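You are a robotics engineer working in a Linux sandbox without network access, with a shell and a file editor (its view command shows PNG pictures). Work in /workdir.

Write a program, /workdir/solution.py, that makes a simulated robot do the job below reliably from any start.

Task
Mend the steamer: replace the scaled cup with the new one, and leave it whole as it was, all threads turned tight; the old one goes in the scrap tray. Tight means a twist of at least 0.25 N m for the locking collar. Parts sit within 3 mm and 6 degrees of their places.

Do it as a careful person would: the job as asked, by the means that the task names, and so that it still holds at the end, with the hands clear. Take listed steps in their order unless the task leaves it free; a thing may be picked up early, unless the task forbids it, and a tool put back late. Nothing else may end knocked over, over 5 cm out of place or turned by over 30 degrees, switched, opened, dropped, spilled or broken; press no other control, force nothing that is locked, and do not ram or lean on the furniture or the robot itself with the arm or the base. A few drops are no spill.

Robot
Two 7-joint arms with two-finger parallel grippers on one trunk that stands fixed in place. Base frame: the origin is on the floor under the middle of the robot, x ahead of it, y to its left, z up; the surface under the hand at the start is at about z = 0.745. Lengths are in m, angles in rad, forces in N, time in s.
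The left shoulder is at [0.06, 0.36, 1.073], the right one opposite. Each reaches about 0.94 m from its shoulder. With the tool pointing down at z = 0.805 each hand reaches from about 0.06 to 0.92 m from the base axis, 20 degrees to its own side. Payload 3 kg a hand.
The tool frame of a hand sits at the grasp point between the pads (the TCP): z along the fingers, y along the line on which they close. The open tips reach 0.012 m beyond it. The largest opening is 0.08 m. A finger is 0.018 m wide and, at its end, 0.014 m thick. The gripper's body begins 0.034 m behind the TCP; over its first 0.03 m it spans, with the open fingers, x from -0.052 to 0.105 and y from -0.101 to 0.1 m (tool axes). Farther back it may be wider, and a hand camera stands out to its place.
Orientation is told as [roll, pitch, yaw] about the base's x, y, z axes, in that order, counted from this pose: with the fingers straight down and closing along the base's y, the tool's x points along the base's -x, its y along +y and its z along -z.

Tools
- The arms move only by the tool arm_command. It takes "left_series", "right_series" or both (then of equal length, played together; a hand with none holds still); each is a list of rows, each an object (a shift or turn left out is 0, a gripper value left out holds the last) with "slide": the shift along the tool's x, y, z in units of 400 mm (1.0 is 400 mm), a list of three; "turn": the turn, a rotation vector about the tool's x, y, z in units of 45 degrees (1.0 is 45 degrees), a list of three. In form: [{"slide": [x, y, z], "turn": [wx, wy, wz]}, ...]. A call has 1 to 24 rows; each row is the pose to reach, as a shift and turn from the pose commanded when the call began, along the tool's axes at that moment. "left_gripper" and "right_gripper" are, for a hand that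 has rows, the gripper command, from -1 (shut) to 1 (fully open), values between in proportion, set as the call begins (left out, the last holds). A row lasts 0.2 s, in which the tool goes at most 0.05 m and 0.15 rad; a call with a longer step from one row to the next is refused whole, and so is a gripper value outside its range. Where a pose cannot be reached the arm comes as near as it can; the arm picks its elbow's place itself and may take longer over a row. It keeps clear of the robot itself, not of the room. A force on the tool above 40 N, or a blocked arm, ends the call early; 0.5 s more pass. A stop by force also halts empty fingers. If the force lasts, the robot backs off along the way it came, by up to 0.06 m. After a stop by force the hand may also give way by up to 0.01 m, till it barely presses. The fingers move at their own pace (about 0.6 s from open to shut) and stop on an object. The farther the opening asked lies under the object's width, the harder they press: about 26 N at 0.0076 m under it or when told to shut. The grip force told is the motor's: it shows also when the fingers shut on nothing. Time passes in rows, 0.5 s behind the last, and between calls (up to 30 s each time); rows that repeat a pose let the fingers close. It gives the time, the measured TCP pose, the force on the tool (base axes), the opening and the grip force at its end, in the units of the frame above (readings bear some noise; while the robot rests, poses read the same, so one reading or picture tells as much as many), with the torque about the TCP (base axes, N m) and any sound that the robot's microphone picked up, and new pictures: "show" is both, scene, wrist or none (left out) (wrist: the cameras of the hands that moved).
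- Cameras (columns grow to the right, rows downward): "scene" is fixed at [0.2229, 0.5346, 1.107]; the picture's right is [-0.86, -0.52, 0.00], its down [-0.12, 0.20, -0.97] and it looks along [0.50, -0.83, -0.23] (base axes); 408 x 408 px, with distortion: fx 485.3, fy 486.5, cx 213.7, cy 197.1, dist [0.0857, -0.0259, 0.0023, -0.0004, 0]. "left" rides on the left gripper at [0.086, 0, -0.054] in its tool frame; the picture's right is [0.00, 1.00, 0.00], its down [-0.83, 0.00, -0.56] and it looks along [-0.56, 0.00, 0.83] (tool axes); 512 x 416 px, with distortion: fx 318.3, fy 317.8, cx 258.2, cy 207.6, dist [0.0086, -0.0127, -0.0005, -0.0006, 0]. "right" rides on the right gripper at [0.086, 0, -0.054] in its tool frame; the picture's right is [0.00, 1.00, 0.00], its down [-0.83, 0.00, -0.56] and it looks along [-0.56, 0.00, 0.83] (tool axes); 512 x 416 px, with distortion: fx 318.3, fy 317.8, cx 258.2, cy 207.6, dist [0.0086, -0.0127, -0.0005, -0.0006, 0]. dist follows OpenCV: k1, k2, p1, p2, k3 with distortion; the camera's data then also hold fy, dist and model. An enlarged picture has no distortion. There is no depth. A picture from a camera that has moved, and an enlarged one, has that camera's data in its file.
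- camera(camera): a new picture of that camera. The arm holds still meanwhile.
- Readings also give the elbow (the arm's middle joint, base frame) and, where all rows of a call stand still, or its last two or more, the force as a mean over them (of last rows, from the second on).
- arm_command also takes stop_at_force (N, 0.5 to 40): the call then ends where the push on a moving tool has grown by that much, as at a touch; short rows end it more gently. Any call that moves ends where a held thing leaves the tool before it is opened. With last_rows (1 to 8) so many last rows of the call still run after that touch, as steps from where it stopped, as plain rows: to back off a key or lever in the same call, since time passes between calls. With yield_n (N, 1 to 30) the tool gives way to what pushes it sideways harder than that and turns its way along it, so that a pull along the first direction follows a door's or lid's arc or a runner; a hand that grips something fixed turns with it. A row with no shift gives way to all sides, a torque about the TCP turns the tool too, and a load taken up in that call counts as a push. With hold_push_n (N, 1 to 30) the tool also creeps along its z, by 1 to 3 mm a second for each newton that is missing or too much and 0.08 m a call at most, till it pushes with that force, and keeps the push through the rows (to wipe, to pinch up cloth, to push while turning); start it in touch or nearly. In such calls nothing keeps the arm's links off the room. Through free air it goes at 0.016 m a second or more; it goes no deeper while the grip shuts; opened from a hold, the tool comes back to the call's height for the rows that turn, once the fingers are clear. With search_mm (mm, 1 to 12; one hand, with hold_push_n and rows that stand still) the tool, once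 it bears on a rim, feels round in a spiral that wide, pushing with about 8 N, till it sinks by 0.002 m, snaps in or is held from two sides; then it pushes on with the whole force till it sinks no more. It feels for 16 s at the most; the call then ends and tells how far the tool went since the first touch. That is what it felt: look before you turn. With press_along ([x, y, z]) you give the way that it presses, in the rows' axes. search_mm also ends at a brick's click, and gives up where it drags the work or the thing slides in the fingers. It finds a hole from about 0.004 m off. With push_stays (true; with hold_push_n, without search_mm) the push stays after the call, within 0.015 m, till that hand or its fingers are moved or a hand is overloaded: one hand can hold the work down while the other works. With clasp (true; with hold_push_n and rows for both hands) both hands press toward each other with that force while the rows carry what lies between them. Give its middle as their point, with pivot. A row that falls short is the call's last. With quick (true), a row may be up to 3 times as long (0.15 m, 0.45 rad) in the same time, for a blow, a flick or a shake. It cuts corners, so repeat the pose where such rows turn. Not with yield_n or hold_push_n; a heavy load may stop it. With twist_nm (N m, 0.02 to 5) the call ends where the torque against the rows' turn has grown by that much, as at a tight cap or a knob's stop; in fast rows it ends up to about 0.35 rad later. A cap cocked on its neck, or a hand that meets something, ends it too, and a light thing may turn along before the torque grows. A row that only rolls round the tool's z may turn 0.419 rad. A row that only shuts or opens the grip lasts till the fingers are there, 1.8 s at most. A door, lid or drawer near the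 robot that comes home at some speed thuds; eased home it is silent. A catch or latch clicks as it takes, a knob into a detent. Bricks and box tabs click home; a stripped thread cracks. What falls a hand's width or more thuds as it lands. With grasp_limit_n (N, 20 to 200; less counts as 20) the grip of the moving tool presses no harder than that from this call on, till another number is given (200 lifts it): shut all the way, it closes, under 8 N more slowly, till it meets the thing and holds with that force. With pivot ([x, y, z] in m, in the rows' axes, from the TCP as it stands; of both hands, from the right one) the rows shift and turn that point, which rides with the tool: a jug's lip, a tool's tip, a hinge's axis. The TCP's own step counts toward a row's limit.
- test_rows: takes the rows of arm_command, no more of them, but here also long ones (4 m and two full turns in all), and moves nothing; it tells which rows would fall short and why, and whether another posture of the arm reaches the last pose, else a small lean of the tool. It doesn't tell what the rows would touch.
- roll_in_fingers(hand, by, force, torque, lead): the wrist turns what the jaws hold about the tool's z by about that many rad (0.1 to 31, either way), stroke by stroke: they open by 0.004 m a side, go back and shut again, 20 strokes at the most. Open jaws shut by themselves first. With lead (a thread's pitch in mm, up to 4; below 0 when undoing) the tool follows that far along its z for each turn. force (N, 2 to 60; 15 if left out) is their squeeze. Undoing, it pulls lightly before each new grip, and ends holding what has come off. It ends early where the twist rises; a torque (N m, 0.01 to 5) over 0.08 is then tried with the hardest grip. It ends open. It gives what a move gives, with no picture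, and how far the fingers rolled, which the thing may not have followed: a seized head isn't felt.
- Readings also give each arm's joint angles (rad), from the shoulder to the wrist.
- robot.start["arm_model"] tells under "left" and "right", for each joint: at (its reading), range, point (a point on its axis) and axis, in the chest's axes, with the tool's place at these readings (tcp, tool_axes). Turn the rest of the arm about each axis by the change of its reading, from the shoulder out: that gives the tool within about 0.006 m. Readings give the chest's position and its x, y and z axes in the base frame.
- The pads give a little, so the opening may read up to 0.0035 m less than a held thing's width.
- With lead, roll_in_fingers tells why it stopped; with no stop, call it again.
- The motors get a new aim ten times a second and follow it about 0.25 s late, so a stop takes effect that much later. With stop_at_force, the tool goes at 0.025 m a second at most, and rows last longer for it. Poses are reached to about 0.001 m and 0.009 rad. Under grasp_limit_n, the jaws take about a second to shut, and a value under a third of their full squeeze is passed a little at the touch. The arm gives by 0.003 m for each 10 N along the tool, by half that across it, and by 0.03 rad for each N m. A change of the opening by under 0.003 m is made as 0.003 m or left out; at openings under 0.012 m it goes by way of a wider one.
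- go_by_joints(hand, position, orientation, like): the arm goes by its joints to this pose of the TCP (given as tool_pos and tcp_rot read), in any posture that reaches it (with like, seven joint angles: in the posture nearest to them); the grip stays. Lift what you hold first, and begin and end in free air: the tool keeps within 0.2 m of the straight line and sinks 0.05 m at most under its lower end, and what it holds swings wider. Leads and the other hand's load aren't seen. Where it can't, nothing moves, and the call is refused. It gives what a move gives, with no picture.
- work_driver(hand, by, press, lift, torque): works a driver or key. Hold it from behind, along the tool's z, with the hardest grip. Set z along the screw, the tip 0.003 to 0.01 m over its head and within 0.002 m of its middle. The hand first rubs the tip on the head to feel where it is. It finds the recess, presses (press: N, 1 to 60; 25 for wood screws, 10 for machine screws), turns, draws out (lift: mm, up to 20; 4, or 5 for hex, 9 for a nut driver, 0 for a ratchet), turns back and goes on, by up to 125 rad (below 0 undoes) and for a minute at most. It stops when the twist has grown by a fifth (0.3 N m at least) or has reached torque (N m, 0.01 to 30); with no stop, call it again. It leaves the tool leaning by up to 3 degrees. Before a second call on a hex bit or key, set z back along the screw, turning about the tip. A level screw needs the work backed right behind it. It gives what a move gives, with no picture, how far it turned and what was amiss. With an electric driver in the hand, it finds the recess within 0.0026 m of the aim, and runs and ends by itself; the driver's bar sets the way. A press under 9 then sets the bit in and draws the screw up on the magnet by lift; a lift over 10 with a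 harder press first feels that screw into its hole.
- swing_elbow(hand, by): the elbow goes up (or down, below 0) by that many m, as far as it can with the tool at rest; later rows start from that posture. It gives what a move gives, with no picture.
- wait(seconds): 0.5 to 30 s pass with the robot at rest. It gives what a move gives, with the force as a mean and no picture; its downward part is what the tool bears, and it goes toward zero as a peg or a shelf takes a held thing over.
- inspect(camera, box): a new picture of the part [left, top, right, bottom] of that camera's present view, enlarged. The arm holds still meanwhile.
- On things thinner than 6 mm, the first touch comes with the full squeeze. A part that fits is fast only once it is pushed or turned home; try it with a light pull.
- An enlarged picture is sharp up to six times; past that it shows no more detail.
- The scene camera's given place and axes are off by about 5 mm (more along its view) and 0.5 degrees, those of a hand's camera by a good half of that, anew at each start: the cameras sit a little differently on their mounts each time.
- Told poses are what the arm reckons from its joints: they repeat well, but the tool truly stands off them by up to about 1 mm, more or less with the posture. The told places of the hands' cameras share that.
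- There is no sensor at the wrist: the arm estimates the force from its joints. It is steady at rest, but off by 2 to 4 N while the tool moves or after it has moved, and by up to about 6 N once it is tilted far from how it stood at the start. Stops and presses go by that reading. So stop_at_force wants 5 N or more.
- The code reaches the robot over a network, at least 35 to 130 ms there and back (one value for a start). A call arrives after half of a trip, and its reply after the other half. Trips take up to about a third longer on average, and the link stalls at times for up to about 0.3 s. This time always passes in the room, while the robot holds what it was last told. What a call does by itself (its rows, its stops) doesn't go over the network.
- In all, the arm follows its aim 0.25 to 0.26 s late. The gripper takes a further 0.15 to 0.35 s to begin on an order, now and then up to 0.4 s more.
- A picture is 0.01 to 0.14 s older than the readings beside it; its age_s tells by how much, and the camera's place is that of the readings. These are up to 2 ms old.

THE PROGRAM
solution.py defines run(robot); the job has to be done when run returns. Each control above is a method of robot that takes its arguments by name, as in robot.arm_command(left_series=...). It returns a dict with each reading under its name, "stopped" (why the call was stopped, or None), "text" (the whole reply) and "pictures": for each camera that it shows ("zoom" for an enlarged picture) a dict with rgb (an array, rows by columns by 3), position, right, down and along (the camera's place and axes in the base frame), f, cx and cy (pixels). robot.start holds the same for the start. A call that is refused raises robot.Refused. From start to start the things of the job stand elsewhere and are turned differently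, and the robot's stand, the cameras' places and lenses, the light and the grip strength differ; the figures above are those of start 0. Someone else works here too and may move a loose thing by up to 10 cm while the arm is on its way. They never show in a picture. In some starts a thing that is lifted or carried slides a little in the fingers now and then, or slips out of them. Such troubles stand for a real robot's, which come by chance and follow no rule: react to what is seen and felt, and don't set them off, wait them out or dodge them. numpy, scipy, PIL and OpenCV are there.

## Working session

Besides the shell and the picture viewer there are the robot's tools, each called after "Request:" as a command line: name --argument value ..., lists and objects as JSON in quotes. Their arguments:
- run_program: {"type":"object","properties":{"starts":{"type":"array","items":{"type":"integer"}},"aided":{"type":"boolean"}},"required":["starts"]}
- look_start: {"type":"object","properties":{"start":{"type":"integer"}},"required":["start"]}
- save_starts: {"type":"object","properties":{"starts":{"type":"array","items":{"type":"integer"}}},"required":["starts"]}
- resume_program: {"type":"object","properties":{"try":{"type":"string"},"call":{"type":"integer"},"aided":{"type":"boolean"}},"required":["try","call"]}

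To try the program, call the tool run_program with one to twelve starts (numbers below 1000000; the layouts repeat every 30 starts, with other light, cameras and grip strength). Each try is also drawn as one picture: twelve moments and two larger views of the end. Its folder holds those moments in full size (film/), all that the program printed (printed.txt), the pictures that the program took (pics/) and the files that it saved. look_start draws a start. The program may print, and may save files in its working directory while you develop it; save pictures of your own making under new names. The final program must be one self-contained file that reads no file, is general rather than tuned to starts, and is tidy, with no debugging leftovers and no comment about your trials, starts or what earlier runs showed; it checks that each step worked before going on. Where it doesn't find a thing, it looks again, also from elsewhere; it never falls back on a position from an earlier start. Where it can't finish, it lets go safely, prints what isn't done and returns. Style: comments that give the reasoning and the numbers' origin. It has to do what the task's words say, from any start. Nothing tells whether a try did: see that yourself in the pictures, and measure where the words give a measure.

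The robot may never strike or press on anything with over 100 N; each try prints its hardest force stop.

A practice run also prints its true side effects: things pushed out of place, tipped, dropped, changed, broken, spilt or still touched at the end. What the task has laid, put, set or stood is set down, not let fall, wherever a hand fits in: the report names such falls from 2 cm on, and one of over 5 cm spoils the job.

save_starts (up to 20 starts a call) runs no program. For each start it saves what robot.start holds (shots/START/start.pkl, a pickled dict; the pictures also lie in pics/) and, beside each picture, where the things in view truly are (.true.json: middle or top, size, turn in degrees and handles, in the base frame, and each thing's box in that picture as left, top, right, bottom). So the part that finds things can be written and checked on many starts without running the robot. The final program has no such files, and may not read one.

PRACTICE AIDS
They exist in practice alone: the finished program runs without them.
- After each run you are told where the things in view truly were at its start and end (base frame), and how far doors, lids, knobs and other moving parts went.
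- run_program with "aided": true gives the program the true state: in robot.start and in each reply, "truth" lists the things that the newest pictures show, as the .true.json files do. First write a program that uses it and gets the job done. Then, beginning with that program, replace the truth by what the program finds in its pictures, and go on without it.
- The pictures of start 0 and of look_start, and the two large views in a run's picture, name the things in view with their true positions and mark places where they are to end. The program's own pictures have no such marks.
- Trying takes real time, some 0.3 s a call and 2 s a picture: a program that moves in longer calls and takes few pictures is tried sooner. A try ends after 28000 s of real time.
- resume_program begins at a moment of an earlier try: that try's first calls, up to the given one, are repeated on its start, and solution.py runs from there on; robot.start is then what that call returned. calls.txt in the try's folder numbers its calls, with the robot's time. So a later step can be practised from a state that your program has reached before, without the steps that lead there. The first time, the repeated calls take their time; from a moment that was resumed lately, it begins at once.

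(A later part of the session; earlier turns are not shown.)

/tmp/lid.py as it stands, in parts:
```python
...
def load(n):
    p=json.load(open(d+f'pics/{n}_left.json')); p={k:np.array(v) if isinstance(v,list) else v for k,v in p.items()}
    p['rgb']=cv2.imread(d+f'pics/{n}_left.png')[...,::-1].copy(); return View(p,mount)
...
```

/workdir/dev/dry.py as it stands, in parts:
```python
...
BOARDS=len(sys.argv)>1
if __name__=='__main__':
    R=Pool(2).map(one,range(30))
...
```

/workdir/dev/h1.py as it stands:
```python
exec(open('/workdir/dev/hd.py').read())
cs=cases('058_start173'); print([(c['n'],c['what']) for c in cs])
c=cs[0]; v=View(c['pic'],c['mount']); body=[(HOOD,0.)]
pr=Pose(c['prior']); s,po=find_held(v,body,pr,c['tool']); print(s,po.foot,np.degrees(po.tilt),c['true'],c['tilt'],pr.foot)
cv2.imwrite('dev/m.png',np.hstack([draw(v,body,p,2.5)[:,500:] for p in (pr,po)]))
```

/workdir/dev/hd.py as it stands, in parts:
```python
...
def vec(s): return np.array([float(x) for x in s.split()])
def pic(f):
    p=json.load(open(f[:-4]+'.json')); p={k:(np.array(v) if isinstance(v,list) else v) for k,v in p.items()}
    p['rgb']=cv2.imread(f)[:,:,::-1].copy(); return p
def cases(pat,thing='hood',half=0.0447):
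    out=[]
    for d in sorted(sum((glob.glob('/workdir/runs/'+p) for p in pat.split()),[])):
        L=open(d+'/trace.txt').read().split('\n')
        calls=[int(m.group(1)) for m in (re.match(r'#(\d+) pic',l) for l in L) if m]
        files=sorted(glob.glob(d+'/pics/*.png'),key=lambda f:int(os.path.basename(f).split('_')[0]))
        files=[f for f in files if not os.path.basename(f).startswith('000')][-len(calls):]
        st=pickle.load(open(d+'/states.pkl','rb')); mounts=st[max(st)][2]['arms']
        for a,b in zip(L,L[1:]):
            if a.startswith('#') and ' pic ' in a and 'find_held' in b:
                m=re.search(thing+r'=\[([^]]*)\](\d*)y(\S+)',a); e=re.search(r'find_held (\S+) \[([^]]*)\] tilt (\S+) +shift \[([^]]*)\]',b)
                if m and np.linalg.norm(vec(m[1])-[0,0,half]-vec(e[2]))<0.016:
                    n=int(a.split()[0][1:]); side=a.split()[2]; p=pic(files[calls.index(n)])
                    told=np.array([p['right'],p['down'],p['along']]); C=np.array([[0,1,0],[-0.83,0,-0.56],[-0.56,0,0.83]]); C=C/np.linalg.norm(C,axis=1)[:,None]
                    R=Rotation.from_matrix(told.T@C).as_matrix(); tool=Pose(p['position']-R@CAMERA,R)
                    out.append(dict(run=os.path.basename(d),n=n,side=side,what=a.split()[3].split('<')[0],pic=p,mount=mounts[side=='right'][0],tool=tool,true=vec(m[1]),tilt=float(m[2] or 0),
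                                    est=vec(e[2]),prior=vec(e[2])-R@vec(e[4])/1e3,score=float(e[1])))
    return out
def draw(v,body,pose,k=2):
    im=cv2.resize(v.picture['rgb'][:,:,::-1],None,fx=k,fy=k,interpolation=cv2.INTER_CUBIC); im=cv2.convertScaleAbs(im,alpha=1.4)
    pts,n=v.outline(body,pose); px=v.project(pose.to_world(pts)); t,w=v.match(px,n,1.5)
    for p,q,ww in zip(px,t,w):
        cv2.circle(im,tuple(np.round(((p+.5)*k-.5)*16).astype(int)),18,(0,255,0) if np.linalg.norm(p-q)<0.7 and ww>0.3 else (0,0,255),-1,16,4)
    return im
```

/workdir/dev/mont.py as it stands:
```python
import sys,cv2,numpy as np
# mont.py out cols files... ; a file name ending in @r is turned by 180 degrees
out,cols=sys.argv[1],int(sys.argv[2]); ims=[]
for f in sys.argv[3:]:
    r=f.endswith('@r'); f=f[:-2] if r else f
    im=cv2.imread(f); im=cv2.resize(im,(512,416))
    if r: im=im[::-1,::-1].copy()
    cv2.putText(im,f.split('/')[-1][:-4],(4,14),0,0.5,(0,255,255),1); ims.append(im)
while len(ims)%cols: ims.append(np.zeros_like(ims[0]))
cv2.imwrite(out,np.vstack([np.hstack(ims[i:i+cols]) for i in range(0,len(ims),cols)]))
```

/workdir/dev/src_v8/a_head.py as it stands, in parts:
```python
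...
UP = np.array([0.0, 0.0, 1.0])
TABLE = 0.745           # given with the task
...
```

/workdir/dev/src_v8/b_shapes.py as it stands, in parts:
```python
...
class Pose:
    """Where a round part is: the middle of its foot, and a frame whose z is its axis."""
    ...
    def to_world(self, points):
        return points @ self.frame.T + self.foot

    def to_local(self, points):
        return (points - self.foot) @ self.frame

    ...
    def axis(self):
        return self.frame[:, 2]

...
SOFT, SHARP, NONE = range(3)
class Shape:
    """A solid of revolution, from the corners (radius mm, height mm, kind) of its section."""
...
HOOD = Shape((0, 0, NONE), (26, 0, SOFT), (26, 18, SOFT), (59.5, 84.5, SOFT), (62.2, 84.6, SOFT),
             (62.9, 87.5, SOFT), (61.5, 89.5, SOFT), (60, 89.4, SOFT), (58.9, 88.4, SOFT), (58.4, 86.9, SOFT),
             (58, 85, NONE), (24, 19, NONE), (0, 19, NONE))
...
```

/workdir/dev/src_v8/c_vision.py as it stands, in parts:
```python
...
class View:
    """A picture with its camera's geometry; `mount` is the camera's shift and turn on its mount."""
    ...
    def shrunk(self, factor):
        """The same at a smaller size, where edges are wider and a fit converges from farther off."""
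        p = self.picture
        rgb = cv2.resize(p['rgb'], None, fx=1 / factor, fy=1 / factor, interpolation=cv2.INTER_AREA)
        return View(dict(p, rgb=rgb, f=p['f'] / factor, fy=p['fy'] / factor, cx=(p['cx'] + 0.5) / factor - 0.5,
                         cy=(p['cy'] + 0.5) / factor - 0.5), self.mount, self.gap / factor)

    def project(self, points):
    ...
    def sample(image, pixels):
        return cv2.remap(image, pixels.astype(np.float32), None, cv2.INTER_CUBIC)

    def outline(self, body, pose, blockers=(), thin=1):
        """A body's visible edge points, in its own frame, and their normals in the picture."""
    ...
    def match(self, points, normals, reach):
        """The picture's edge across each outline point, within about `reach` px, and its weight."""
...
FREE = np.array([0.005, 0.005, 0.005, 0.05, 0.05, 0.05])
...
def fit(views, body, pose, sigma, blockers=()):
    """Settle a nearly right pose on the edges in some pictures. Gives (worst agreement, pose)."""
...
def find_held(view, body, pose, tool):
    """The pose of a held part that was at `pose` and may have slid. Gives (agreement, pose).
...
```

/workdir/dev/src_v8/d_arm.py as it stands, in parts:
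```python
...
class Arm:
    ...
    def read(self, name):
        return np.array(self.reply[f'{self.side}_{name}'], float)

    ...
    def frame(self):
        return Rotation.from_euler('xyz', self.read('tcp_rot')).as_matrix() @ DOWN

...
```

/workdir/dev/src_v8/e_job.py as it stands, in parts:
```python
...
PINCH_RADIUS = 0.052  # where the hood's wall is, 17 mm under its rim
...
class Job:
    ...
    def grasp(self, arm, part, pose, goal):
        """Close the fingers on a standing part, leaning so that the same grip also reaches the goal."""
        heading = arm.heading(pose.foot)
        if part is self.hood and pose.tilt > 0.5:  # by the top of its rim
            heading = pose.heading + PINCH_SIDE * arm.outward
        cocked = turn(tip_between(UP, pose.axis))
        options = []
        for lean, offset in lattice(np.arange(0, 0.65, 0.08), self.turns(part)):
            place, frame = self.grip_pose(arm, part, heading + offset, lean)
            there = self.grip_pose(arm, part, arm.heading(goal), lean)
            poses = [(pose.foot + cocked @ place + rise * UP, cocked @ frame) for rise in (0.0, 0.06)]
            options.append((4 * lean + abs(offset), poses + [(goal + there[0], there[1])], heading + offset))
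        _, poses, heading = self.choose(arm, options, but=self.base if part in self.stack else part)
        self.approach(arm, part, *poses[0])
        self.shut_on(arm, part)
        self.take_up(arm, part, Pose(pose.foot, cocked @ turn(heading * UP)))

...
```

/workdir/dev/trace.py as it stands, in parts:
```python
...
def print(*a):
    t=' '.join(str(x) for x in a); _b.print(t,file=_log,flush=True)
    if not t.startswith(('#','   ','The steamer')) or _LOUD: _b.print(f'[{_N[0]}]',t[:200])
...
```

View /workdir/dev/m.png

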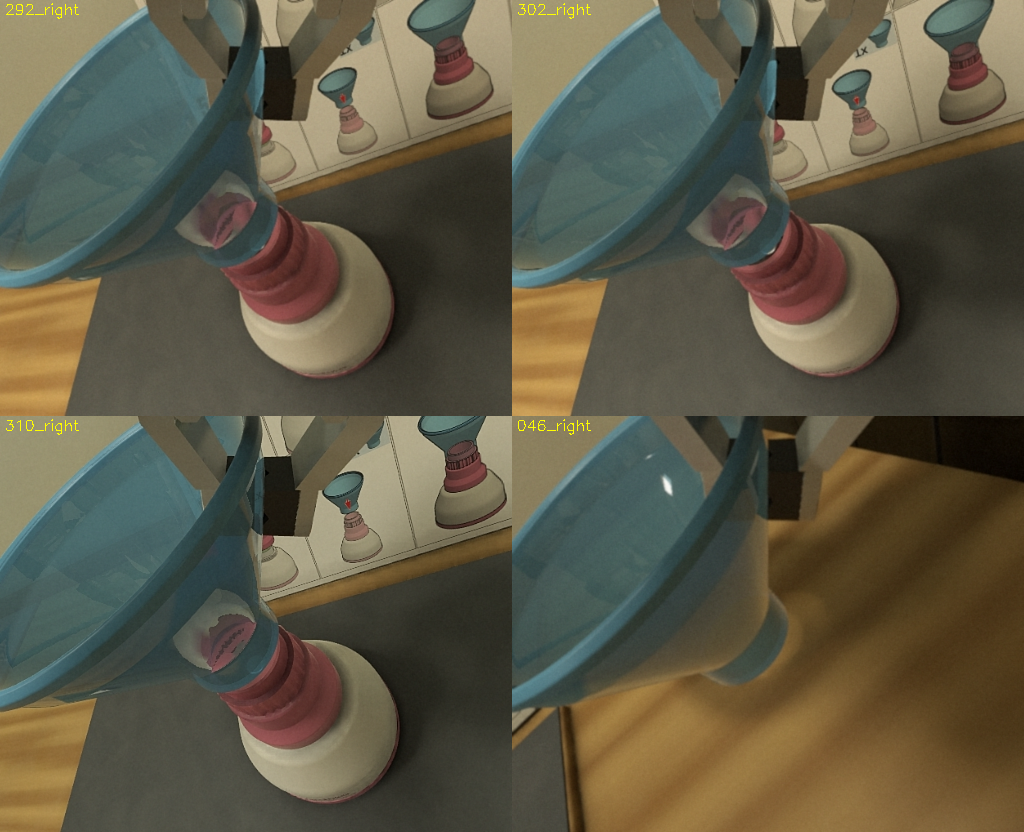

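```bash
cd /workdir && sed -i 's/t,w=v.match(px,n,1.5)/t,w=v.match(pose.to_world(pts),n,1.5)/' dev/hd.py && sed -i 's/c=cs\[0\]/c=cs[1]/; s/\[:,500:\]/[:,560:]/' dev/h1.py && python3 dev/h1.py
```

```text
[(29, 'lift_off'), (38, 'set_down'), (60, 'set_down'), (271, 'line_up')]
0.5234039845497103 [ 0.79349366 -0.54068204  0.76694233] 3.8122815222870563 [ 0.791 -0.54   0.814] 3.0 [ 0.79023427 -0.5398959   0.77018609]
```

View /workdir/dev/m.png

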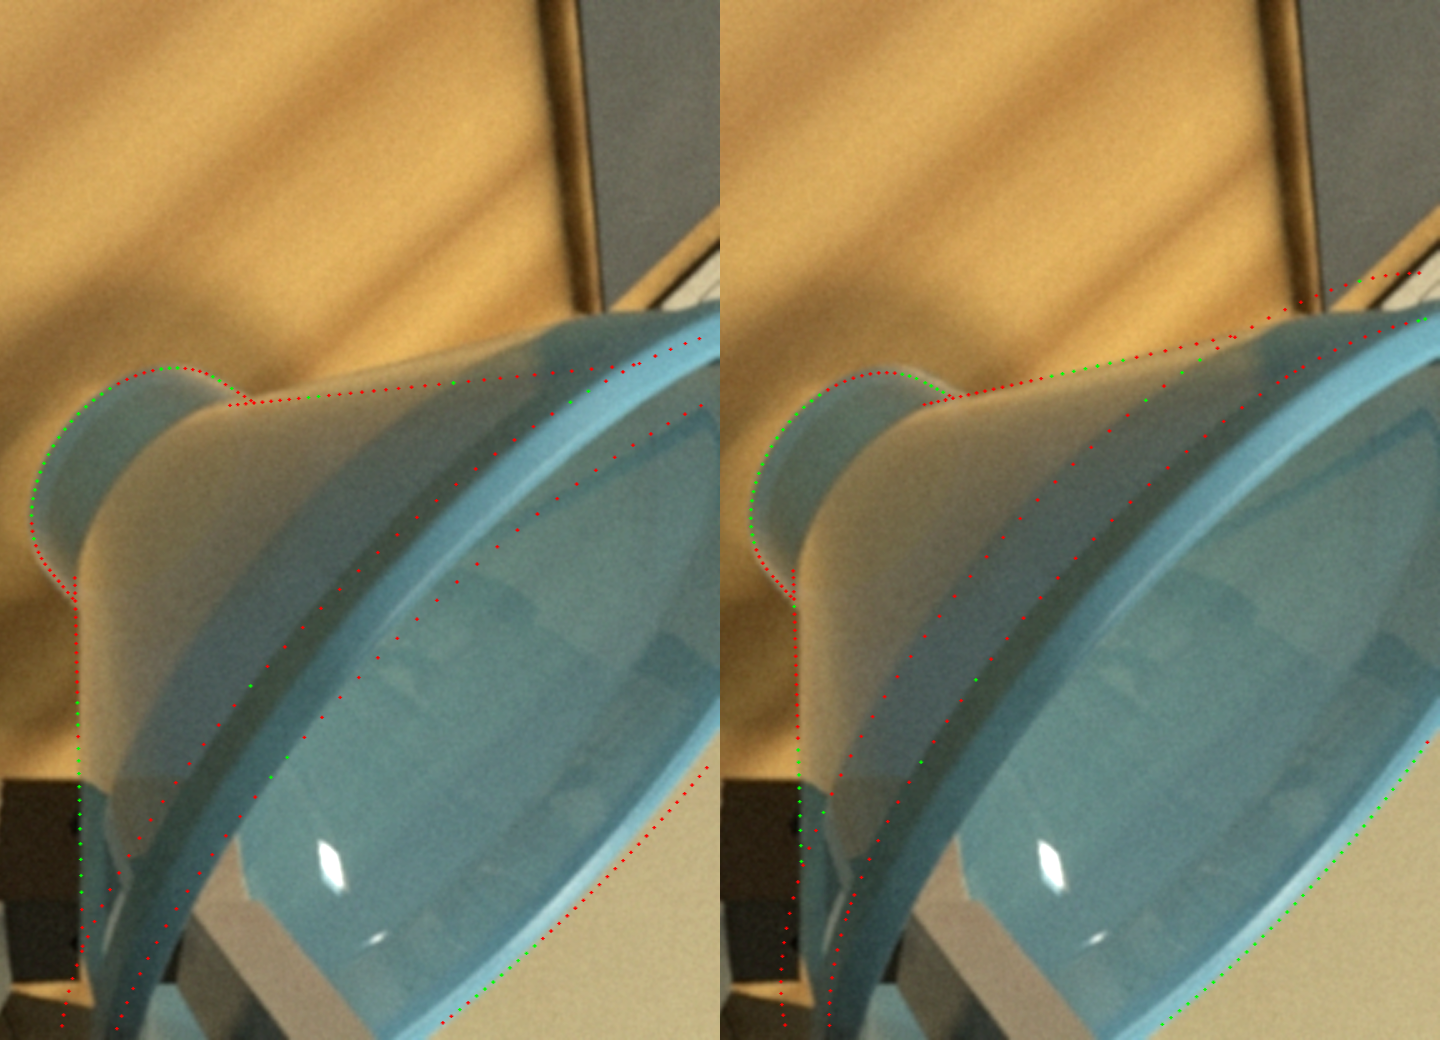

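```bash
cd /workdir && cat > dev/h2.py <<'EOF'
exec(open('/workdir/dev/hd.py').read())
def standing(run):
    d='/workdir/runs/'+run; L=open(d+'/trace.txt').read().split('\n')
    calls=[int(m.group(1)) for m in (re.match(r'#(\d+) pic',l) for l in L) if m]
    files=sorted(glob.glob(d+'/pics/*.png'),key=lambda f:int(os.path.basename(f).split('_')[0])); files=[f for f in files if not os.path.basename(f).startswith('000')][-len(calls):]
    st=pickle.load(open(d+'/states.pkl','rb')); mounts=st[max(st)][2]['arms']; out=[]
    for a,b in zip(L,L[1:]):
        if a.startswith('#') and ' pic ' in a and 'approach' in a and 'fit' in b:
            n=int(a.split()[0][1:]); side=a.split()[2]; foot=vec(re.search(r'\[([^]]*)\]',b)[1])
            if not out: out.append((View(pic(files[calls.index(n)]),mounts[side=='right'][0]),Pose(foot+0.136*UP)))
            elif abs(foot[2]-TABLE)<.003 and np.linalg.norm(vec(re.search(r'hood=\[([^]]*)\]',a)[1] if 'hood=' in a else '0 0 0')[:2]-foot[:2])<.01: out.append((View(pic(files[calls.index(n)]),mounts[side=='right'][0]),Pose(foot)))
    return out
if __name__=='__main__':
    vs=standing('058_start173'); print(len(vs))
    cv2.imwrite('dev/m.png',np.hstack([draw(v,[(HOOD,0.)],p,2.5)[:,500:] for v,p in (vs[0],vs[-1])]))
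EOF
python3 dev/h2.py; ls runs/*/pics/*zoom* 2>/dev/null | head -20
```

```text
3
runs/004_start12/pics/003_zoom.json
runs/004_start12/pics/003_zoom.png
runs/004_start12/pics/004_zoom.json
runs/004_start12/pics/004_zoom.png
runs/004_start12/pics/005_zoom.json
runs/004_start12/pics/005_zoom.png
runs/004_start12/pics/006_zoom.json
runs/004_start12/pics/006_zoom.png
runs/004_start12/pics/012_zoom.json
runs/004_start12/pics/012_zoom.png
runs/004_start12/pics/013_zoom.json
runs/004_start12/pics/013_zoom.png
runs/004_start12/pics/018_zoom.json
runs/004_start12/pics/018_zoom.png
runs/008_start12/pics/028_zoom.json
runs/008_start12/pics/028_zoom.png
runs/008_start12/pics/045_zoom.json
runs/008_start12/pics/045_zoom.png
runs/009_start12/pics/017_zoom.json
runs/009_start12/pics/017_zoom.png
```

View /workdir/dev/m.png

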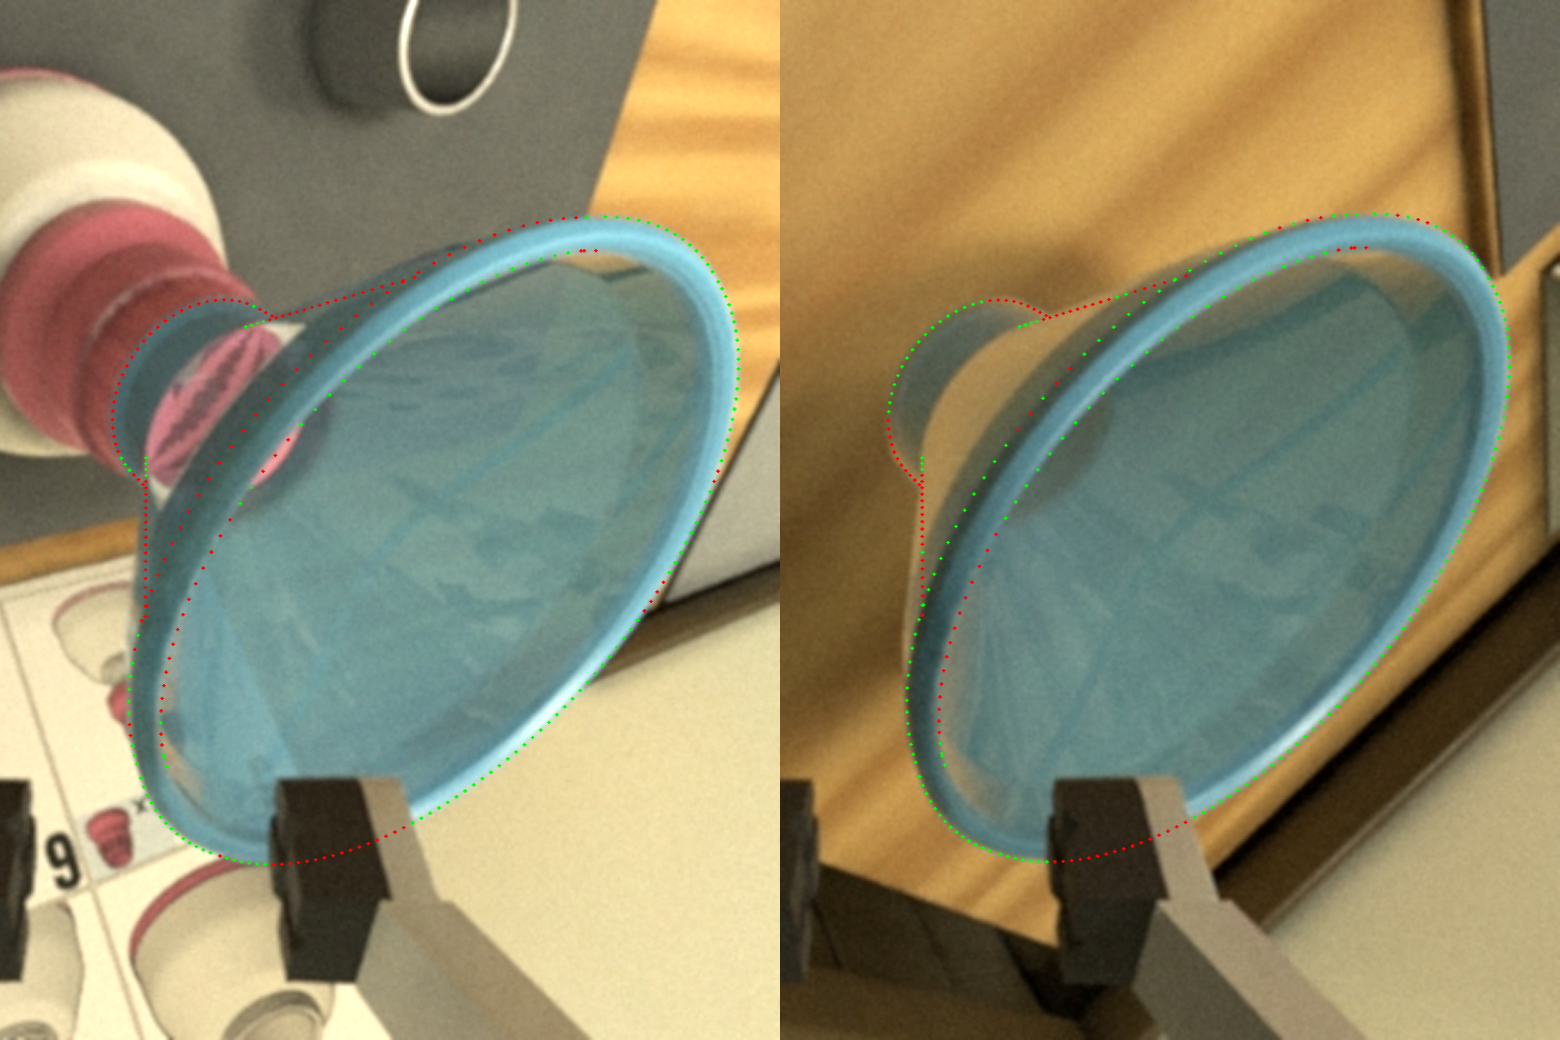

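```bash
cd /workdir && python3 dev/mont.py dev/m.png 3 runs/004_start12/pics/00[3-6]_zoom.png runs/004_start12/pics/01[23]_zoom.png; cat dev/side.py | head -40
```

```text
import pickle,cv2,numpy as np,sys
def proj(p,X):
    d=X-p['position']; z=d@p['along']; x=d@p['right']/z; y=d@p['down']/z
    k=p.get('dist',[0]*5); r2=x*x+y*y; g=1+k[0]*r2+k[1]*r2*r2
    return (p['cx']+p['f']*x*g).astype('f4'),(p['cy']+p.get('fy',p['f'])*y*g).astype('f4')
def side(f,c,z0,R=0.07,H=0.1,res=0.00025):
    p=pickle.load(open(f,'rb'))['pic']; c=np.array(c); e=c-p['position'][:2]; e/=np.linalg.norm(e); n=np.array([e[1],-e[0]])
    r,z=np.meshgrid(np.arange(-R,R,res),np.arange(H,-0.01,-res))
    im=cv2.remap(p['rgb'],*proj(p,np.dstack([c[0]+r*n[0],c[1]+r*n[1],z0+z])),cv2.INTER_CUBIC)[:,:,::-1].copy(); ov=im.copy()
    for a in np.arange(-R,R,0.01): cv2.line(ov,(round((a+R)/res),0),(round((a+R)/res),2000),(0,255,0),1)
    for a in np.arange(0,H,0.01): cv2.line(ov,(0,round((H-a)/res)),(2000,round((H-a)/res)),(0,255,0),1); cv2.putText(im,'%d'%round(a*1e3),(0,round((H-a)/res)),0,0.4,(0,255,255),1)
    return cv2.addWeighted(im,0.75,ov,0.25,0)
d='runs/020_start12/x_k_'
A=[side(d+'base_r_12_0.8_0.22.pkl',(0.659,0.01),0.754),side(d+'collar_r_12_0.3_0.2.pkl',(0.5,-0.12),0.754),side(d+'hood_l_10_-0.3_0.22.pkl',(0.458,0.261),0.745),
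side('runs/015_start12/x_f1l.pkl',(0.659,0.01),0.83),side('runs/014_start12/x_e4.pkl',(0.659,0.01),0.80),side('runs/004_start12/x_sidez2.pkl',(0.66,0.01),0.829)]
cv2.imwrite('dev/m.png',np.vstack([np.hstack(A[:3]),np.hstack(A[3:])]))
```

View /workdir/dev/m.png

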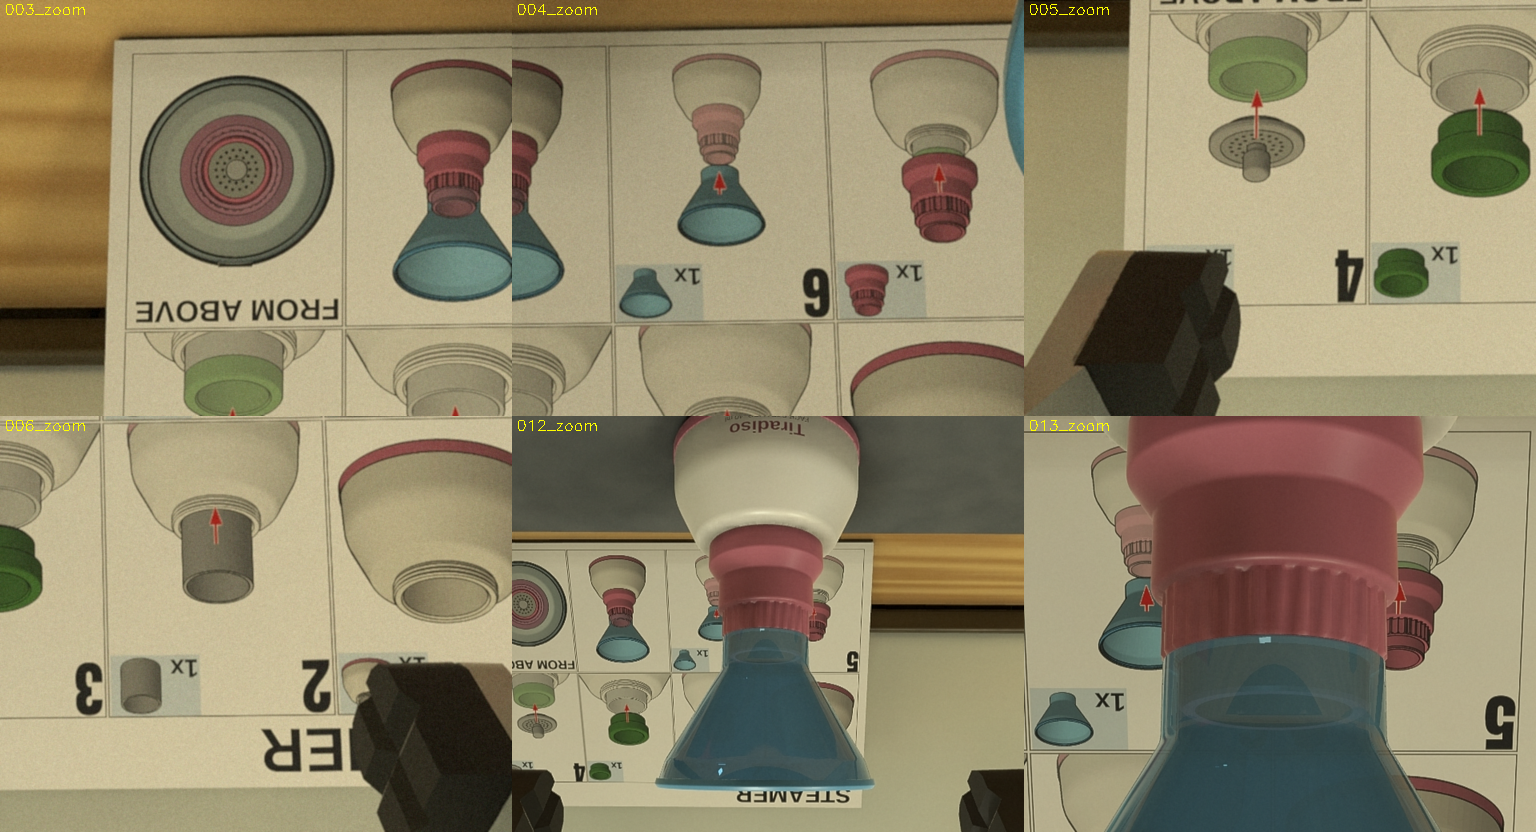

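```bash
cd /workdir && cat > dev/h3.py <<'EOF'
__name__='x'
exec(open('/workdir/dev/h2.py').read())
from scipy.optimize import minimize
runs=[os.path.basename(d) for d in sorted(glob.glob('/workdir/runs/05[78]_*'))]
vs=[x for r in runs for x in standing(r)[:2]]; print(len(vs))
def hood(p):
    r0,h0,rk,zk,rt,Rc,zc,rho=p
    bead=[(Rc+rho*np.cos(a),zc+rho*np.sin(a),SOFT) for a in np.radians([-70,-35,0,35,70,110,145,180,215])]
    return Shape((0,0,NONE),(r0,0,SOFT),(r0,h0,SOFT),(rk,zk,SOFT),(rt,zc-rho,SOFT),*bead,(rt-2,zc-rho,NONE),(rk-2,zk,NONE),(r0-2,h0+1,NONE),(0,h0+1,NONE))
def merit(sh,vs):
    tot=[]
    for v,pose in vs:
        pts,n=v.outline([(sh,0.)],pose); px=v.project(pose.to_world(pts))[None]
        s=np.linalg.norm(v.sample(v.dx,px)[0]*n[:,:1]+v.sample(v.dy,px)[0]*n[:,1:],axis=1)
        tot.append(np.mean(s/(s+4)))
    return np.mean(tot)
p=np.array([26,18,56.5,73,60,60.6,87.2,2.3]); print('old',merit(HOOD,vs))
best=max(((merit(hood([*p[:2],rk,zk,*p[4:]]),vs[:12]),rk,zk) for zk in range(66,80,2) for rk in np.arange(53,60,.5))); print(best); p[2:4]=best[1:]
for it in range(3):
    for step in (.6,.3,.12):
        for i in range(len(p)):
            c=[p+np.eye(len(p))[i]*step*k for k in (-2,-1,0,1,2)]; p=c[int(np.argmax([merit(hood(q),vs) for q in c]))]
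    print(p.round(2),merit(hood(p),vs),flush=True)
sh=hood(p)
cv2.imwrite('dev/m.png',np.hstack([draw(v,[(sh,0.)],q,2.5)[:,500:] for v,q in standing('058_start173')[::2]]))
EOF
time OMP_NUM_THREADS=1 python3 dev/h3.py
```

```text
38
old 0.5289498770041547
(np.float64(0.5213302632609519), np.float64(55.0), 70)
[26.42 19.44 54.88 69.58 61.02 60.72 87.08  2.3 ] 0.5355124260447091
[26.42 19.86 54.88 69.58 61.14 60.72 87.08  2.3 ] 0.5371449535665992
[26.42 19.86 54.88 69.58 61.14 60.72 87.08  2.3 ] 0.5371449535665992
real	1m5.544s
user	1m5.061s
sys	0m0.483s
```

View /workdir/dev/m.png

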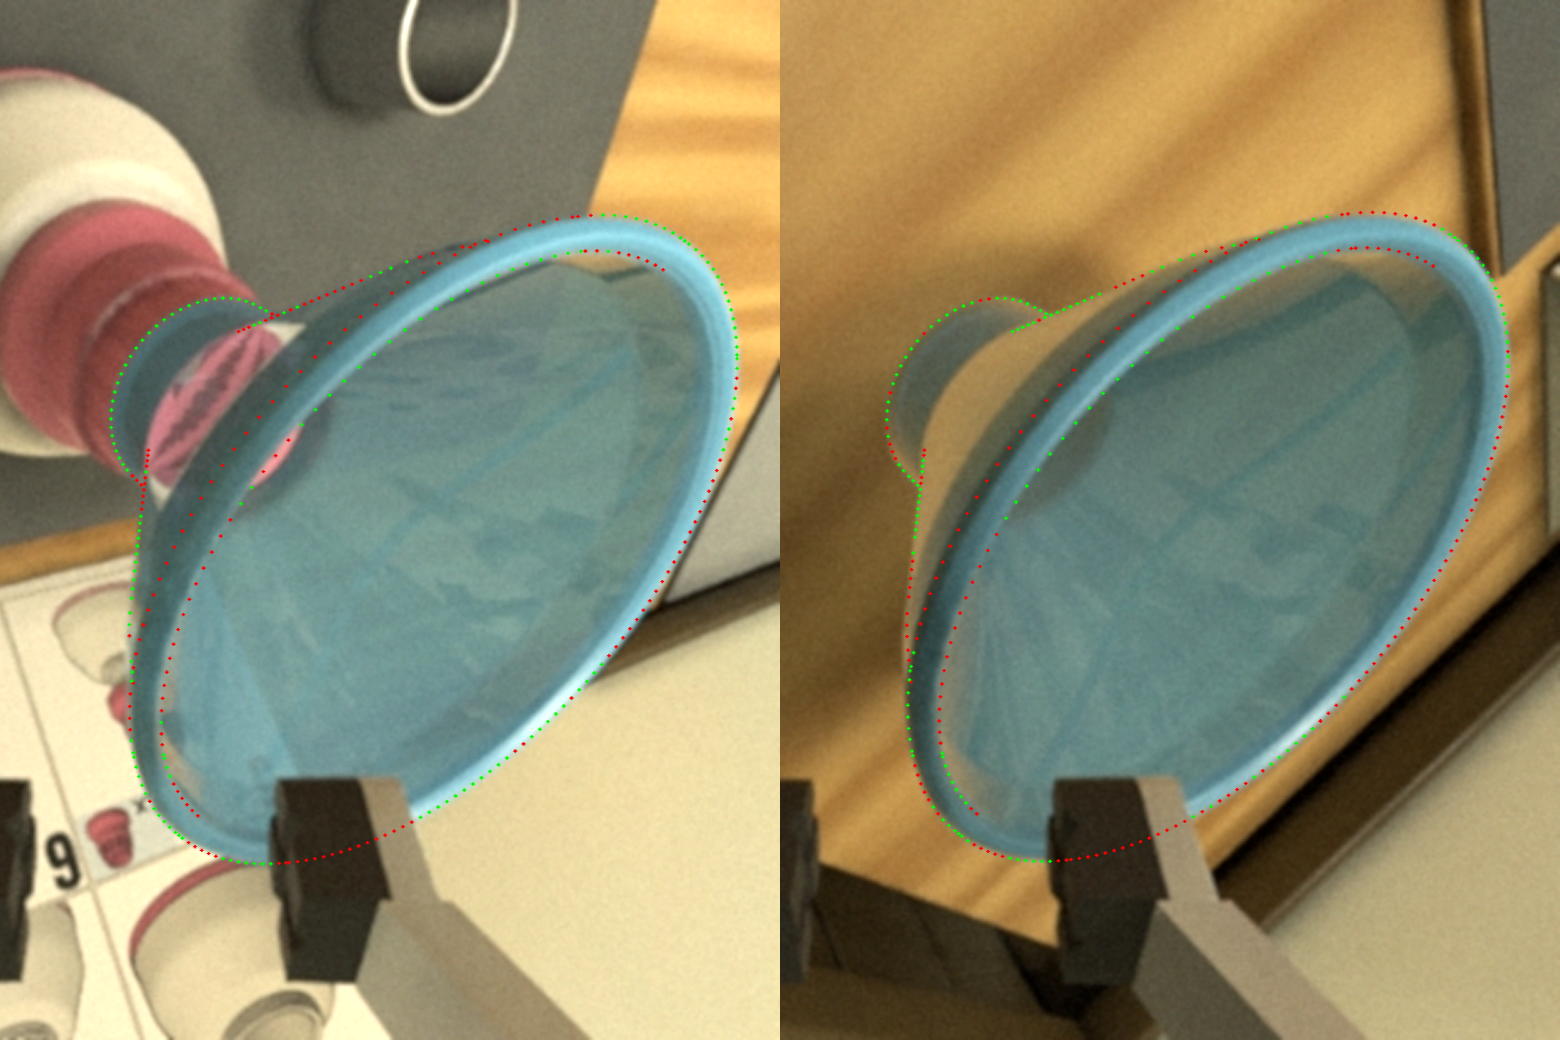

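```bash
cd /workdir && cat > dev/h4.py <<'EOF'
exec(open('/workdir/dev/hd.py').read())
def hood(p):
    r0,h0,rk,zk,rt,Rc,zc,rho=p
    bead=[(Rc+rho*np.cos(a),zc+rho*np.sin(a),SOFT) for a in np.radians([-70,-35,0,35,70,110,145,180,215])]
    return Shape((0,0,NONE),(r0,0,SOFT),(r0,h0,SOFT),(rk,zk,SOFT),(rt,zc-rho,SOFT),*bead,(rt-2,zc-rho,NONE),(rk-2,zk,NONE),(r0-2,h0+1,NONE),(0,h0+1,NONE))
H2=hood([26.4,20,55,70,61,60.6,87.2,2.3]); body=[(H2,0.)]
def pinched(tool,out,slope,r=PINCH_RADIUS if 0 else 0.052,z=0.072):
    # hood pose for a tool: wall slope, TCP at (r,z)
    ax=-tool.frame[:,2]*np.cos(slope)+out*tool.frame[:,1]*np.sin(slope); rad=-tool.frame[:,2]*np.sin(slope)-out*tool.frame[:,1]*np.cos(slope)
    return Pose(tool.foot-z*ax-r*rad,np.c_[rad,np.cross(ax,rad),ax])
if __name__=='__main__':
  for c in [c for c in cases('058_start17[035] 058_start165 057_start14[479]')]:
    v=View(c['pic'],c['mount']); T=c['tool']; out=1 if pinched(T,1,.47).tilt<pinched(T,-1,.47).tilt else -1
    co=v.shrunk(3); hits=[]
    for sl in np.arange(.36,.6,.03):
        for r in (.052,.054):
            hits.append(fit([v],body,fit([co],body,pinched(T,out,sl,r),FREE)[1],FREE))
    s,po=max(hits,key=lambda h:h[0]); l=po.to_local(T.foot); a=po.axis@T.frame
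    print(c['run'][4:],c['n'],c['side'][0],c['what'],'%.2f'%s,'err',((po.to_world(.0447*UP)-c['true'])*1e3).round(1),'tilt %.1f true %d'%(np.degrees(po.tilt),c['tilt']),'r %.1f z %.1f slope %.1f pivot %.1f'%(np.hypot(*l[:2])*1e3,l[2]*1e3,np.degrees(np.arctan2(abs(a[1]),-a[2])),np.degrees(a[0])))
EOF
time OMP_NUM_THREADS=1 python3 dev/h4.py
```

```text
start144 29 l lift_off 0.64 err [ 0.6  0.4 -0. ] tilt 3.2 true 3 r 53.3 z 70.2 slope 29.7 pivot -0.3
start144 34 l set_down 0.72 err [-0.7  2.7  3.4] tilt 2.8 true 3 r 52.0 z 68.0 slope 29.5 pivot 0.1
start144 280 l line_up 0.56 err [ 0.6  0.6 -0.1] tilt 0.4 true 1 r 54.2 z 72.4 slope 26.9 pivot 0.5
start144 282 l line_up 0.60 err [-0.6  2.4  2.8] tilt 1.1 true 1 r 53.1 z 70.1 slope 26.9 pivot 1.2
start144 290 l line_up 0.55 err [-0.5  2.1  3.2] tilt 1.3 true 0 r 53.1 z 70.5 slope 26.0 pivot 0.3
start147 31 l lift_off 0.66 err [ 0.7 -1.2 -3.6] tilt 3.7 true 4 r 55.4 z 73.3 slope 30.5 pivot 0.7
start147 36 l set_down 0.66 err [-1.  -0.1 -0.8] tilt 2.7 true 3 r 53.9 z 71.0 slope 30.4 pivot 1.1
start147 264 l line_up 0.60 err [ 0.8 -1.6 -3.4] tilt 3.6 true 3 r 54.9 z 72.3 slope 30.8 pivot 1.2
start147 266 l line_up 0.59 err [-0.7 -0.4 -1.1] tilt 2.7 true 3 r 53.6 z 71.1 slope 29.8 pivot 1.0
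start149 29 l lift_off 0.54 err [ 0.6 -2.  -1.1] tilt 3.1 true 4 r 54.3 z 71.7 slope 29.7 pivot 0.4
start149 34 l set_down 0.72 err [-1.1  0.7  2. ] tilt 2.0 true 2 r 52.4 z 67.9 slope 30.3 pivot 0.5
start149 267 l line_up 0.54 err [-0.3  0.1  1.1] tilt 2.5 true 2 r 54.3 z 70.9 slope 29.0 pivot 1.4
start149 269 l line_up 0.53 err [-1.1  0.6  3.2] tilt 1.8 true 2 r 52.9 z 69.5 slope 28.0 pivot 1.2
start165 29 r lift_off 0.66 err [ 0.4 -0.1 -0.5] tilt 1.8 true 2 r 53.6 z 71.6 slope 28.5 pivot -0.1
start165 38 r set_down 0.68 err [-1.  -0.6  0.1] tilt 0.6 true 1 r 53.5 z 71.0 slope 28.8 pivot -0.4
start165 254 r line_up 0.67 err [-0.  -0.6  0.5] tilt 2.3 true 2 r 53.3 z 70.6 slope 29.2 pivot 0.9
start165 256 r line_up 0.68 err [ 0.5 -1.   0.2] tilt 2.9 true 3 r 53.3 z 70.8 slope 29.1 pivot 0.9
start165 264 r line_up 0.66 err [ 0.7 -0.9  0.4] tilt 3.3 true 4 r 53.2 z 70.6 slope 29.1 pivot 0.9
start165 272 r line_up 0.66 err [ 0.  -1.   0.5] tilt 3.0 true 3 r 53.2 z 70.9 slope 29.0 pivot 0.9
start165 280 r line_up 0.66 err [-0.3 -1.  -0. ] tilt 2.7 true 3 r 53.2 z 70.6 slope 29.0 pivot 0.7
start165 288 r line_up 0.64 err [ 0.1 -0.8 -0.4] tilt 2.9 true 3 r 53.1 z 70.5 slope 28.9 pivot 0.7
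start165 296 r line_up 0.65 err [ 0.  -1.   0.2] tilt 3.4 true 4 r 53.2 z 70.5 slope 28.9 pivot 0.6
start165 307 r set_down 0.65 err [ 0.9  0.3 -0. ] tilt 3.1 true 3 r 53.3 z 70.5 slope 29.0 pivot 0.7
start170 29 r lift_off 0.70 err [-0.3  0.1 -1.1] tilt 2.9 true 3 r 53.8 z 71.6 slope 29.4 pivot 1.1
start170 38 r set_down 0.69 err [-0.7  1.4 -0.9] tilt 1.8 true 2 r 53.6 z 71.0 slope 29.8 pivot 0.8
start170 278 r line_up 0.70 err [ 0.  1. -1.] tilt 2.8 true 3 r 53.5 z 71.1 slope 29.9 pivot -0.2
start170 280 r line_up 0.72 err [ 0.2  0.7 -0.8] tilt 2.6 true 3 r 53.4 z 70.9 slope 30.0 pivot -0.1
start173 29 r lift_off 0.61 err [-0.7  0.6  0. ] tilt 3.2 true 3 r 53.9 z 70.9 slope 29.9 pivot 1.0
start173 38 r set_down 0.66 err [-0.6  1.5  0.1] tilt 2.4 true 3 r 53.8 z 70.9 slope 30.0 pivot 1.0
start173 60 r set_down 0.67 err [-0.9  1.2  0.4] tilt 2.0 true 2 r 53.7 z 70.6 slope 29.4 pivot -0.4
start173 271 r line_up 0.51 err [-0.4  1.5 -1.2] tilt 2.4 true 4 r 53.8 z 71.6 slope 29.5 pivot -0.2
start175 29 r lift_off 0.63 err [ 0.9  0.2 -0.3] tilt 3.2 true 3 r 53.7 z 71.1 slope 29.9 pivot 0.8
start175 38 r set_down 0.68 err [ 0.3 -0.1  0.4] tilt 3.1 true 3 r 53.3 z 70.4 slope 30.2 pivot 0.5
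start175 275 r line_up 0.63 err [ 0.6 -0.4 -0.6] tilt 3.6 true 4 r 52.8 z 69.6 slope 30.5 pivot 0.7
start175 277 r line_up 0.63 err [ 1.3  0.3 -1. ] tilt 3.0 true 3 r 52.8 z 69.7 slope 30.5 pivot 0.7
real	0m19.089s
user	0m18.849s
sys	0m0.260s
```

```bash
cd /workdir && cat > dev/h5.py <<'EOF'
__name__='x'
exec(open('/workdir/dev/h4.py').read())
E=[]
for c in cases('047_* 05[78]_*'):
    if c['what']=='set_down': continue
    v=View(c['pic'],c['mount']); T=c['tool']; out=1 if pinched(T,1,.47).tilt<pinched(T,-1,.47).tilt else -1
    pr=pinched(T,out,np.radians(29.7),.0535,.071)
    s,po=find_held(v,body,pr,T); l=po.to_local(T.foot); a=po.axis@T.frame
    e=((po.to_world(.0447*UP)-c['true'])*1e3); e0=((pr.to_world(.0447*UP)-c['true'])*1e3); E.append([c['side']=='left',*e,*e0,np.degrees(po.tilt)-c['tilt'],np.degrees(pr.tilt)-c['tilt']])
    if abs(e).max()>2 or abs(e0).max()>2: print(c['run'][4:],c['n'],c['side'][0],c['what'],'%.2f'%s,'err',e.round(1),'prior',e0.round(1),'tilt %.1f true %d'%(np.degrees(po.tilt),c['tilt']),'r %.1f z %.1f slope %.1f pivot %.1f'%(np.hypot(*l[:2])*1e3,l[2]*1e3,np.degrees(np.arctan2(abs(a[1]),-a[2])),np.degrees(a[0])))
E=np.array(E,float)
for k in 0,1: print(k,(E[:,0]==k).sum(),E[E[:,0]==k,1:].mean(0).round(1),E[E[:,0]==k,1:].std(0).round(1))
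EOF
time OMP_NUM_THREADS=1 python3 dev/h5.py
```

```text
start101 29 l lift_off 0.67 err [ 1.   0.6 -3.4] prior [ 0.9  2.3 -1.3] tilt 2.4 true 2 r 55.0 z 73.5 slope 29.2 pivot 0.5
start101 266 l line_up 0.70 err [ 0.   1.3 -1.4] prior [-1.3  2.1 -1.6] tilt 1.6 true 2 r 53.8 z 71.6 slope 28.8 pivot 0.3
start101 268 l line_up 0.68 err [ 0.1  1.8 -1.1] prior [-1.4  2.6 -1.3] tilt 1.4 true 2 r 53.8 z 71.6 slope 28.9 pivot 0.3
start103 29 l lift_off 0.68 err [-0.8  0.6  0.3] prior [-2.2  1.8  0.4] tilt 2.0 true 2 r 54.2 z 71.9 slope 28.7 pivot -0.4
start103 248 l line_up 0.67 err [-0.5  0.6 -0.5] prior [-2.1  1.2 -0.7] tilt 1.7 true 2 r 53.9 z 71.2 slope 29.2 pivot 0.4
start103 250 l line_up 0.67 err [-1.1  0.2 -0.6] prior [-2.8  0.9 -0.7] tilt 2.5 true 3 r 54.0 z 71.3 slope 29.2 pivot 0.4
start131 29 l lift_off 0.69 err [ 1.4 -0.7 -0. ] prior [ 2.2 -0.2  0.7] tilt 3.1 true 3 r 54.1 z 71.7 slope 29.7 pivot 1.1
start135 30 r lift_off 0.65 err [ 0.7  1.3 -2.5] prior [ 0.2  0.2 -1.3] tilt 2.1 true 2 r 54.3 z 72.8 slope 29.0 pivot -0.5
start142 30 r lift_off 0.67 err [ 0.4 -1.1 -1.3] prior [ 2.2 -0.9 -0.8] tilt 3.0 true 3 r 53.5 z 71.6 slope 29.6 pivot -0.8
start144 29 l lift_off 0.59 err [-0.5  1.6  2.5] prior [ 2.4  0.1 -0.9] tilt 3.0 true 3 r 52.1 z 67.8 slope 29.6 pivot 0.1
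start144 280 l line_up 0.62 err [ 0.1  0.6 -0.3] prior [ 0.8  2.6 -1.3] tilt 0.9 true 1 r 54.3 z 72.3 slope 27.2 pivot 0.9
start144 282 l line_up 0.55 err [0.  0.1 0.6] prior [ 0.7  3.3 -0.7] tilt 1.8 true 1 r 55.8 z 71.2 slope 28.0 pivot 1.0
start144 290 l line_up 0.49 err [ 0.8  0.4 -0.9] prior [ 0.9  3.4 -0.8] tilt 1.4 true 0 r 55.1 z 73.8 slope 26.8 pivot 2.4
start147 264 l line_up 0.69 err [ 0.5 -2.  -3.8] prior [ 0.2 -0.7 -1. ] tilt 3.2 true 3 r 55.2 z 73.1 slope 30.3 pivot 1.4
start147 266 l line_up 0.63 err [ 0.2 -2.  -3.8] prior [-0.3 -0.4 -1. ] tilt 2.7 true 3 r 55.2 z 73.5 slope 29.9 pivot 1.1
start149 29 l lift_off 0.65 err [-0.9 -0.   2.1] prior [ 1.6 -1.3 -0.4] tilt 3.5 true 4 r 52.6 z 68.1 slope 30.1 pivot 0.4
start151 30 r lift_off 0.62 err [-1.  -0.3  0.4] prior [-2.3 -0.4 -0.3] tilt 2.8 true 3 r 53.4 z 70.6 slope 29.4 pivot -0.7
start153 29 r lift_off 0.61 err [-0.4  2.  -3.2] prior [-0.2  0.2 -1. ] tilt 2.8 true 3 r 55.2 z 73.4 slope 29.4 pivot 0.6
start153 264 r line_up 0.62 err [-0.6  0.4 -0.6] prior [-1.1  1.2 -2.2] tilt 3.0 true 3 r 52.8 z 69.0 slope 30.2 pivot -0.5
start154 30 r lift_off 0.74 err [ 1.8 -0.4 -0.6] prior [ 3.3  0.2 -0.9] tilt 2.8 true 3 r 53.2 z 70.5 slope 30.0 pivot -0.2
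start154 298 r line_up 0.72 err [ 1.   0.  -0.5] prior [ 2.1  0.6 -0.7] tilt 2.9 true 3 r 53.2 z 70.6 slope 30.0 pivot 0.9
start154 300 r line_up 0.72 err [ 1.5  0.2 -0.4] prior [ 2.6  0.8 -0.5] tilt 2.5 true 3 r 53.2 z 70.6 slope 30.0 pivot 0.9
start169 29 r lift_off 0.69 err [ 0.8  0.2 -1.2] prior [ 2.1  0.7 -0.5] tilt 3.7 true 4 r 53.4 z 71.3 slope 30.2 pivot 1.0
start173 271 r line_up 0.57 err [-1.1  0.3  0. ] prior [-2.4  1.1 -0.7] tilt 3.5 true 4 r 53.0 z 69.4 slope 30.7 pivot -0.4
0 44 [ 0.1 -0.  -0.7  0.3  0.  -0.7 -0.2 -0.2] [0.7 0.8 0.8 1.2 0.9 0.5 0.3 0.6]
1 33 [ 0.3  0.3 -0.7  0.6  0.8 -0.6 -0.1  0.1] [0.7 0.9 1.3 1.2 1.2 0.6 0.5 1. ]
real	0m18.419s
user	0m18.097s
sys	0m0.360s
```

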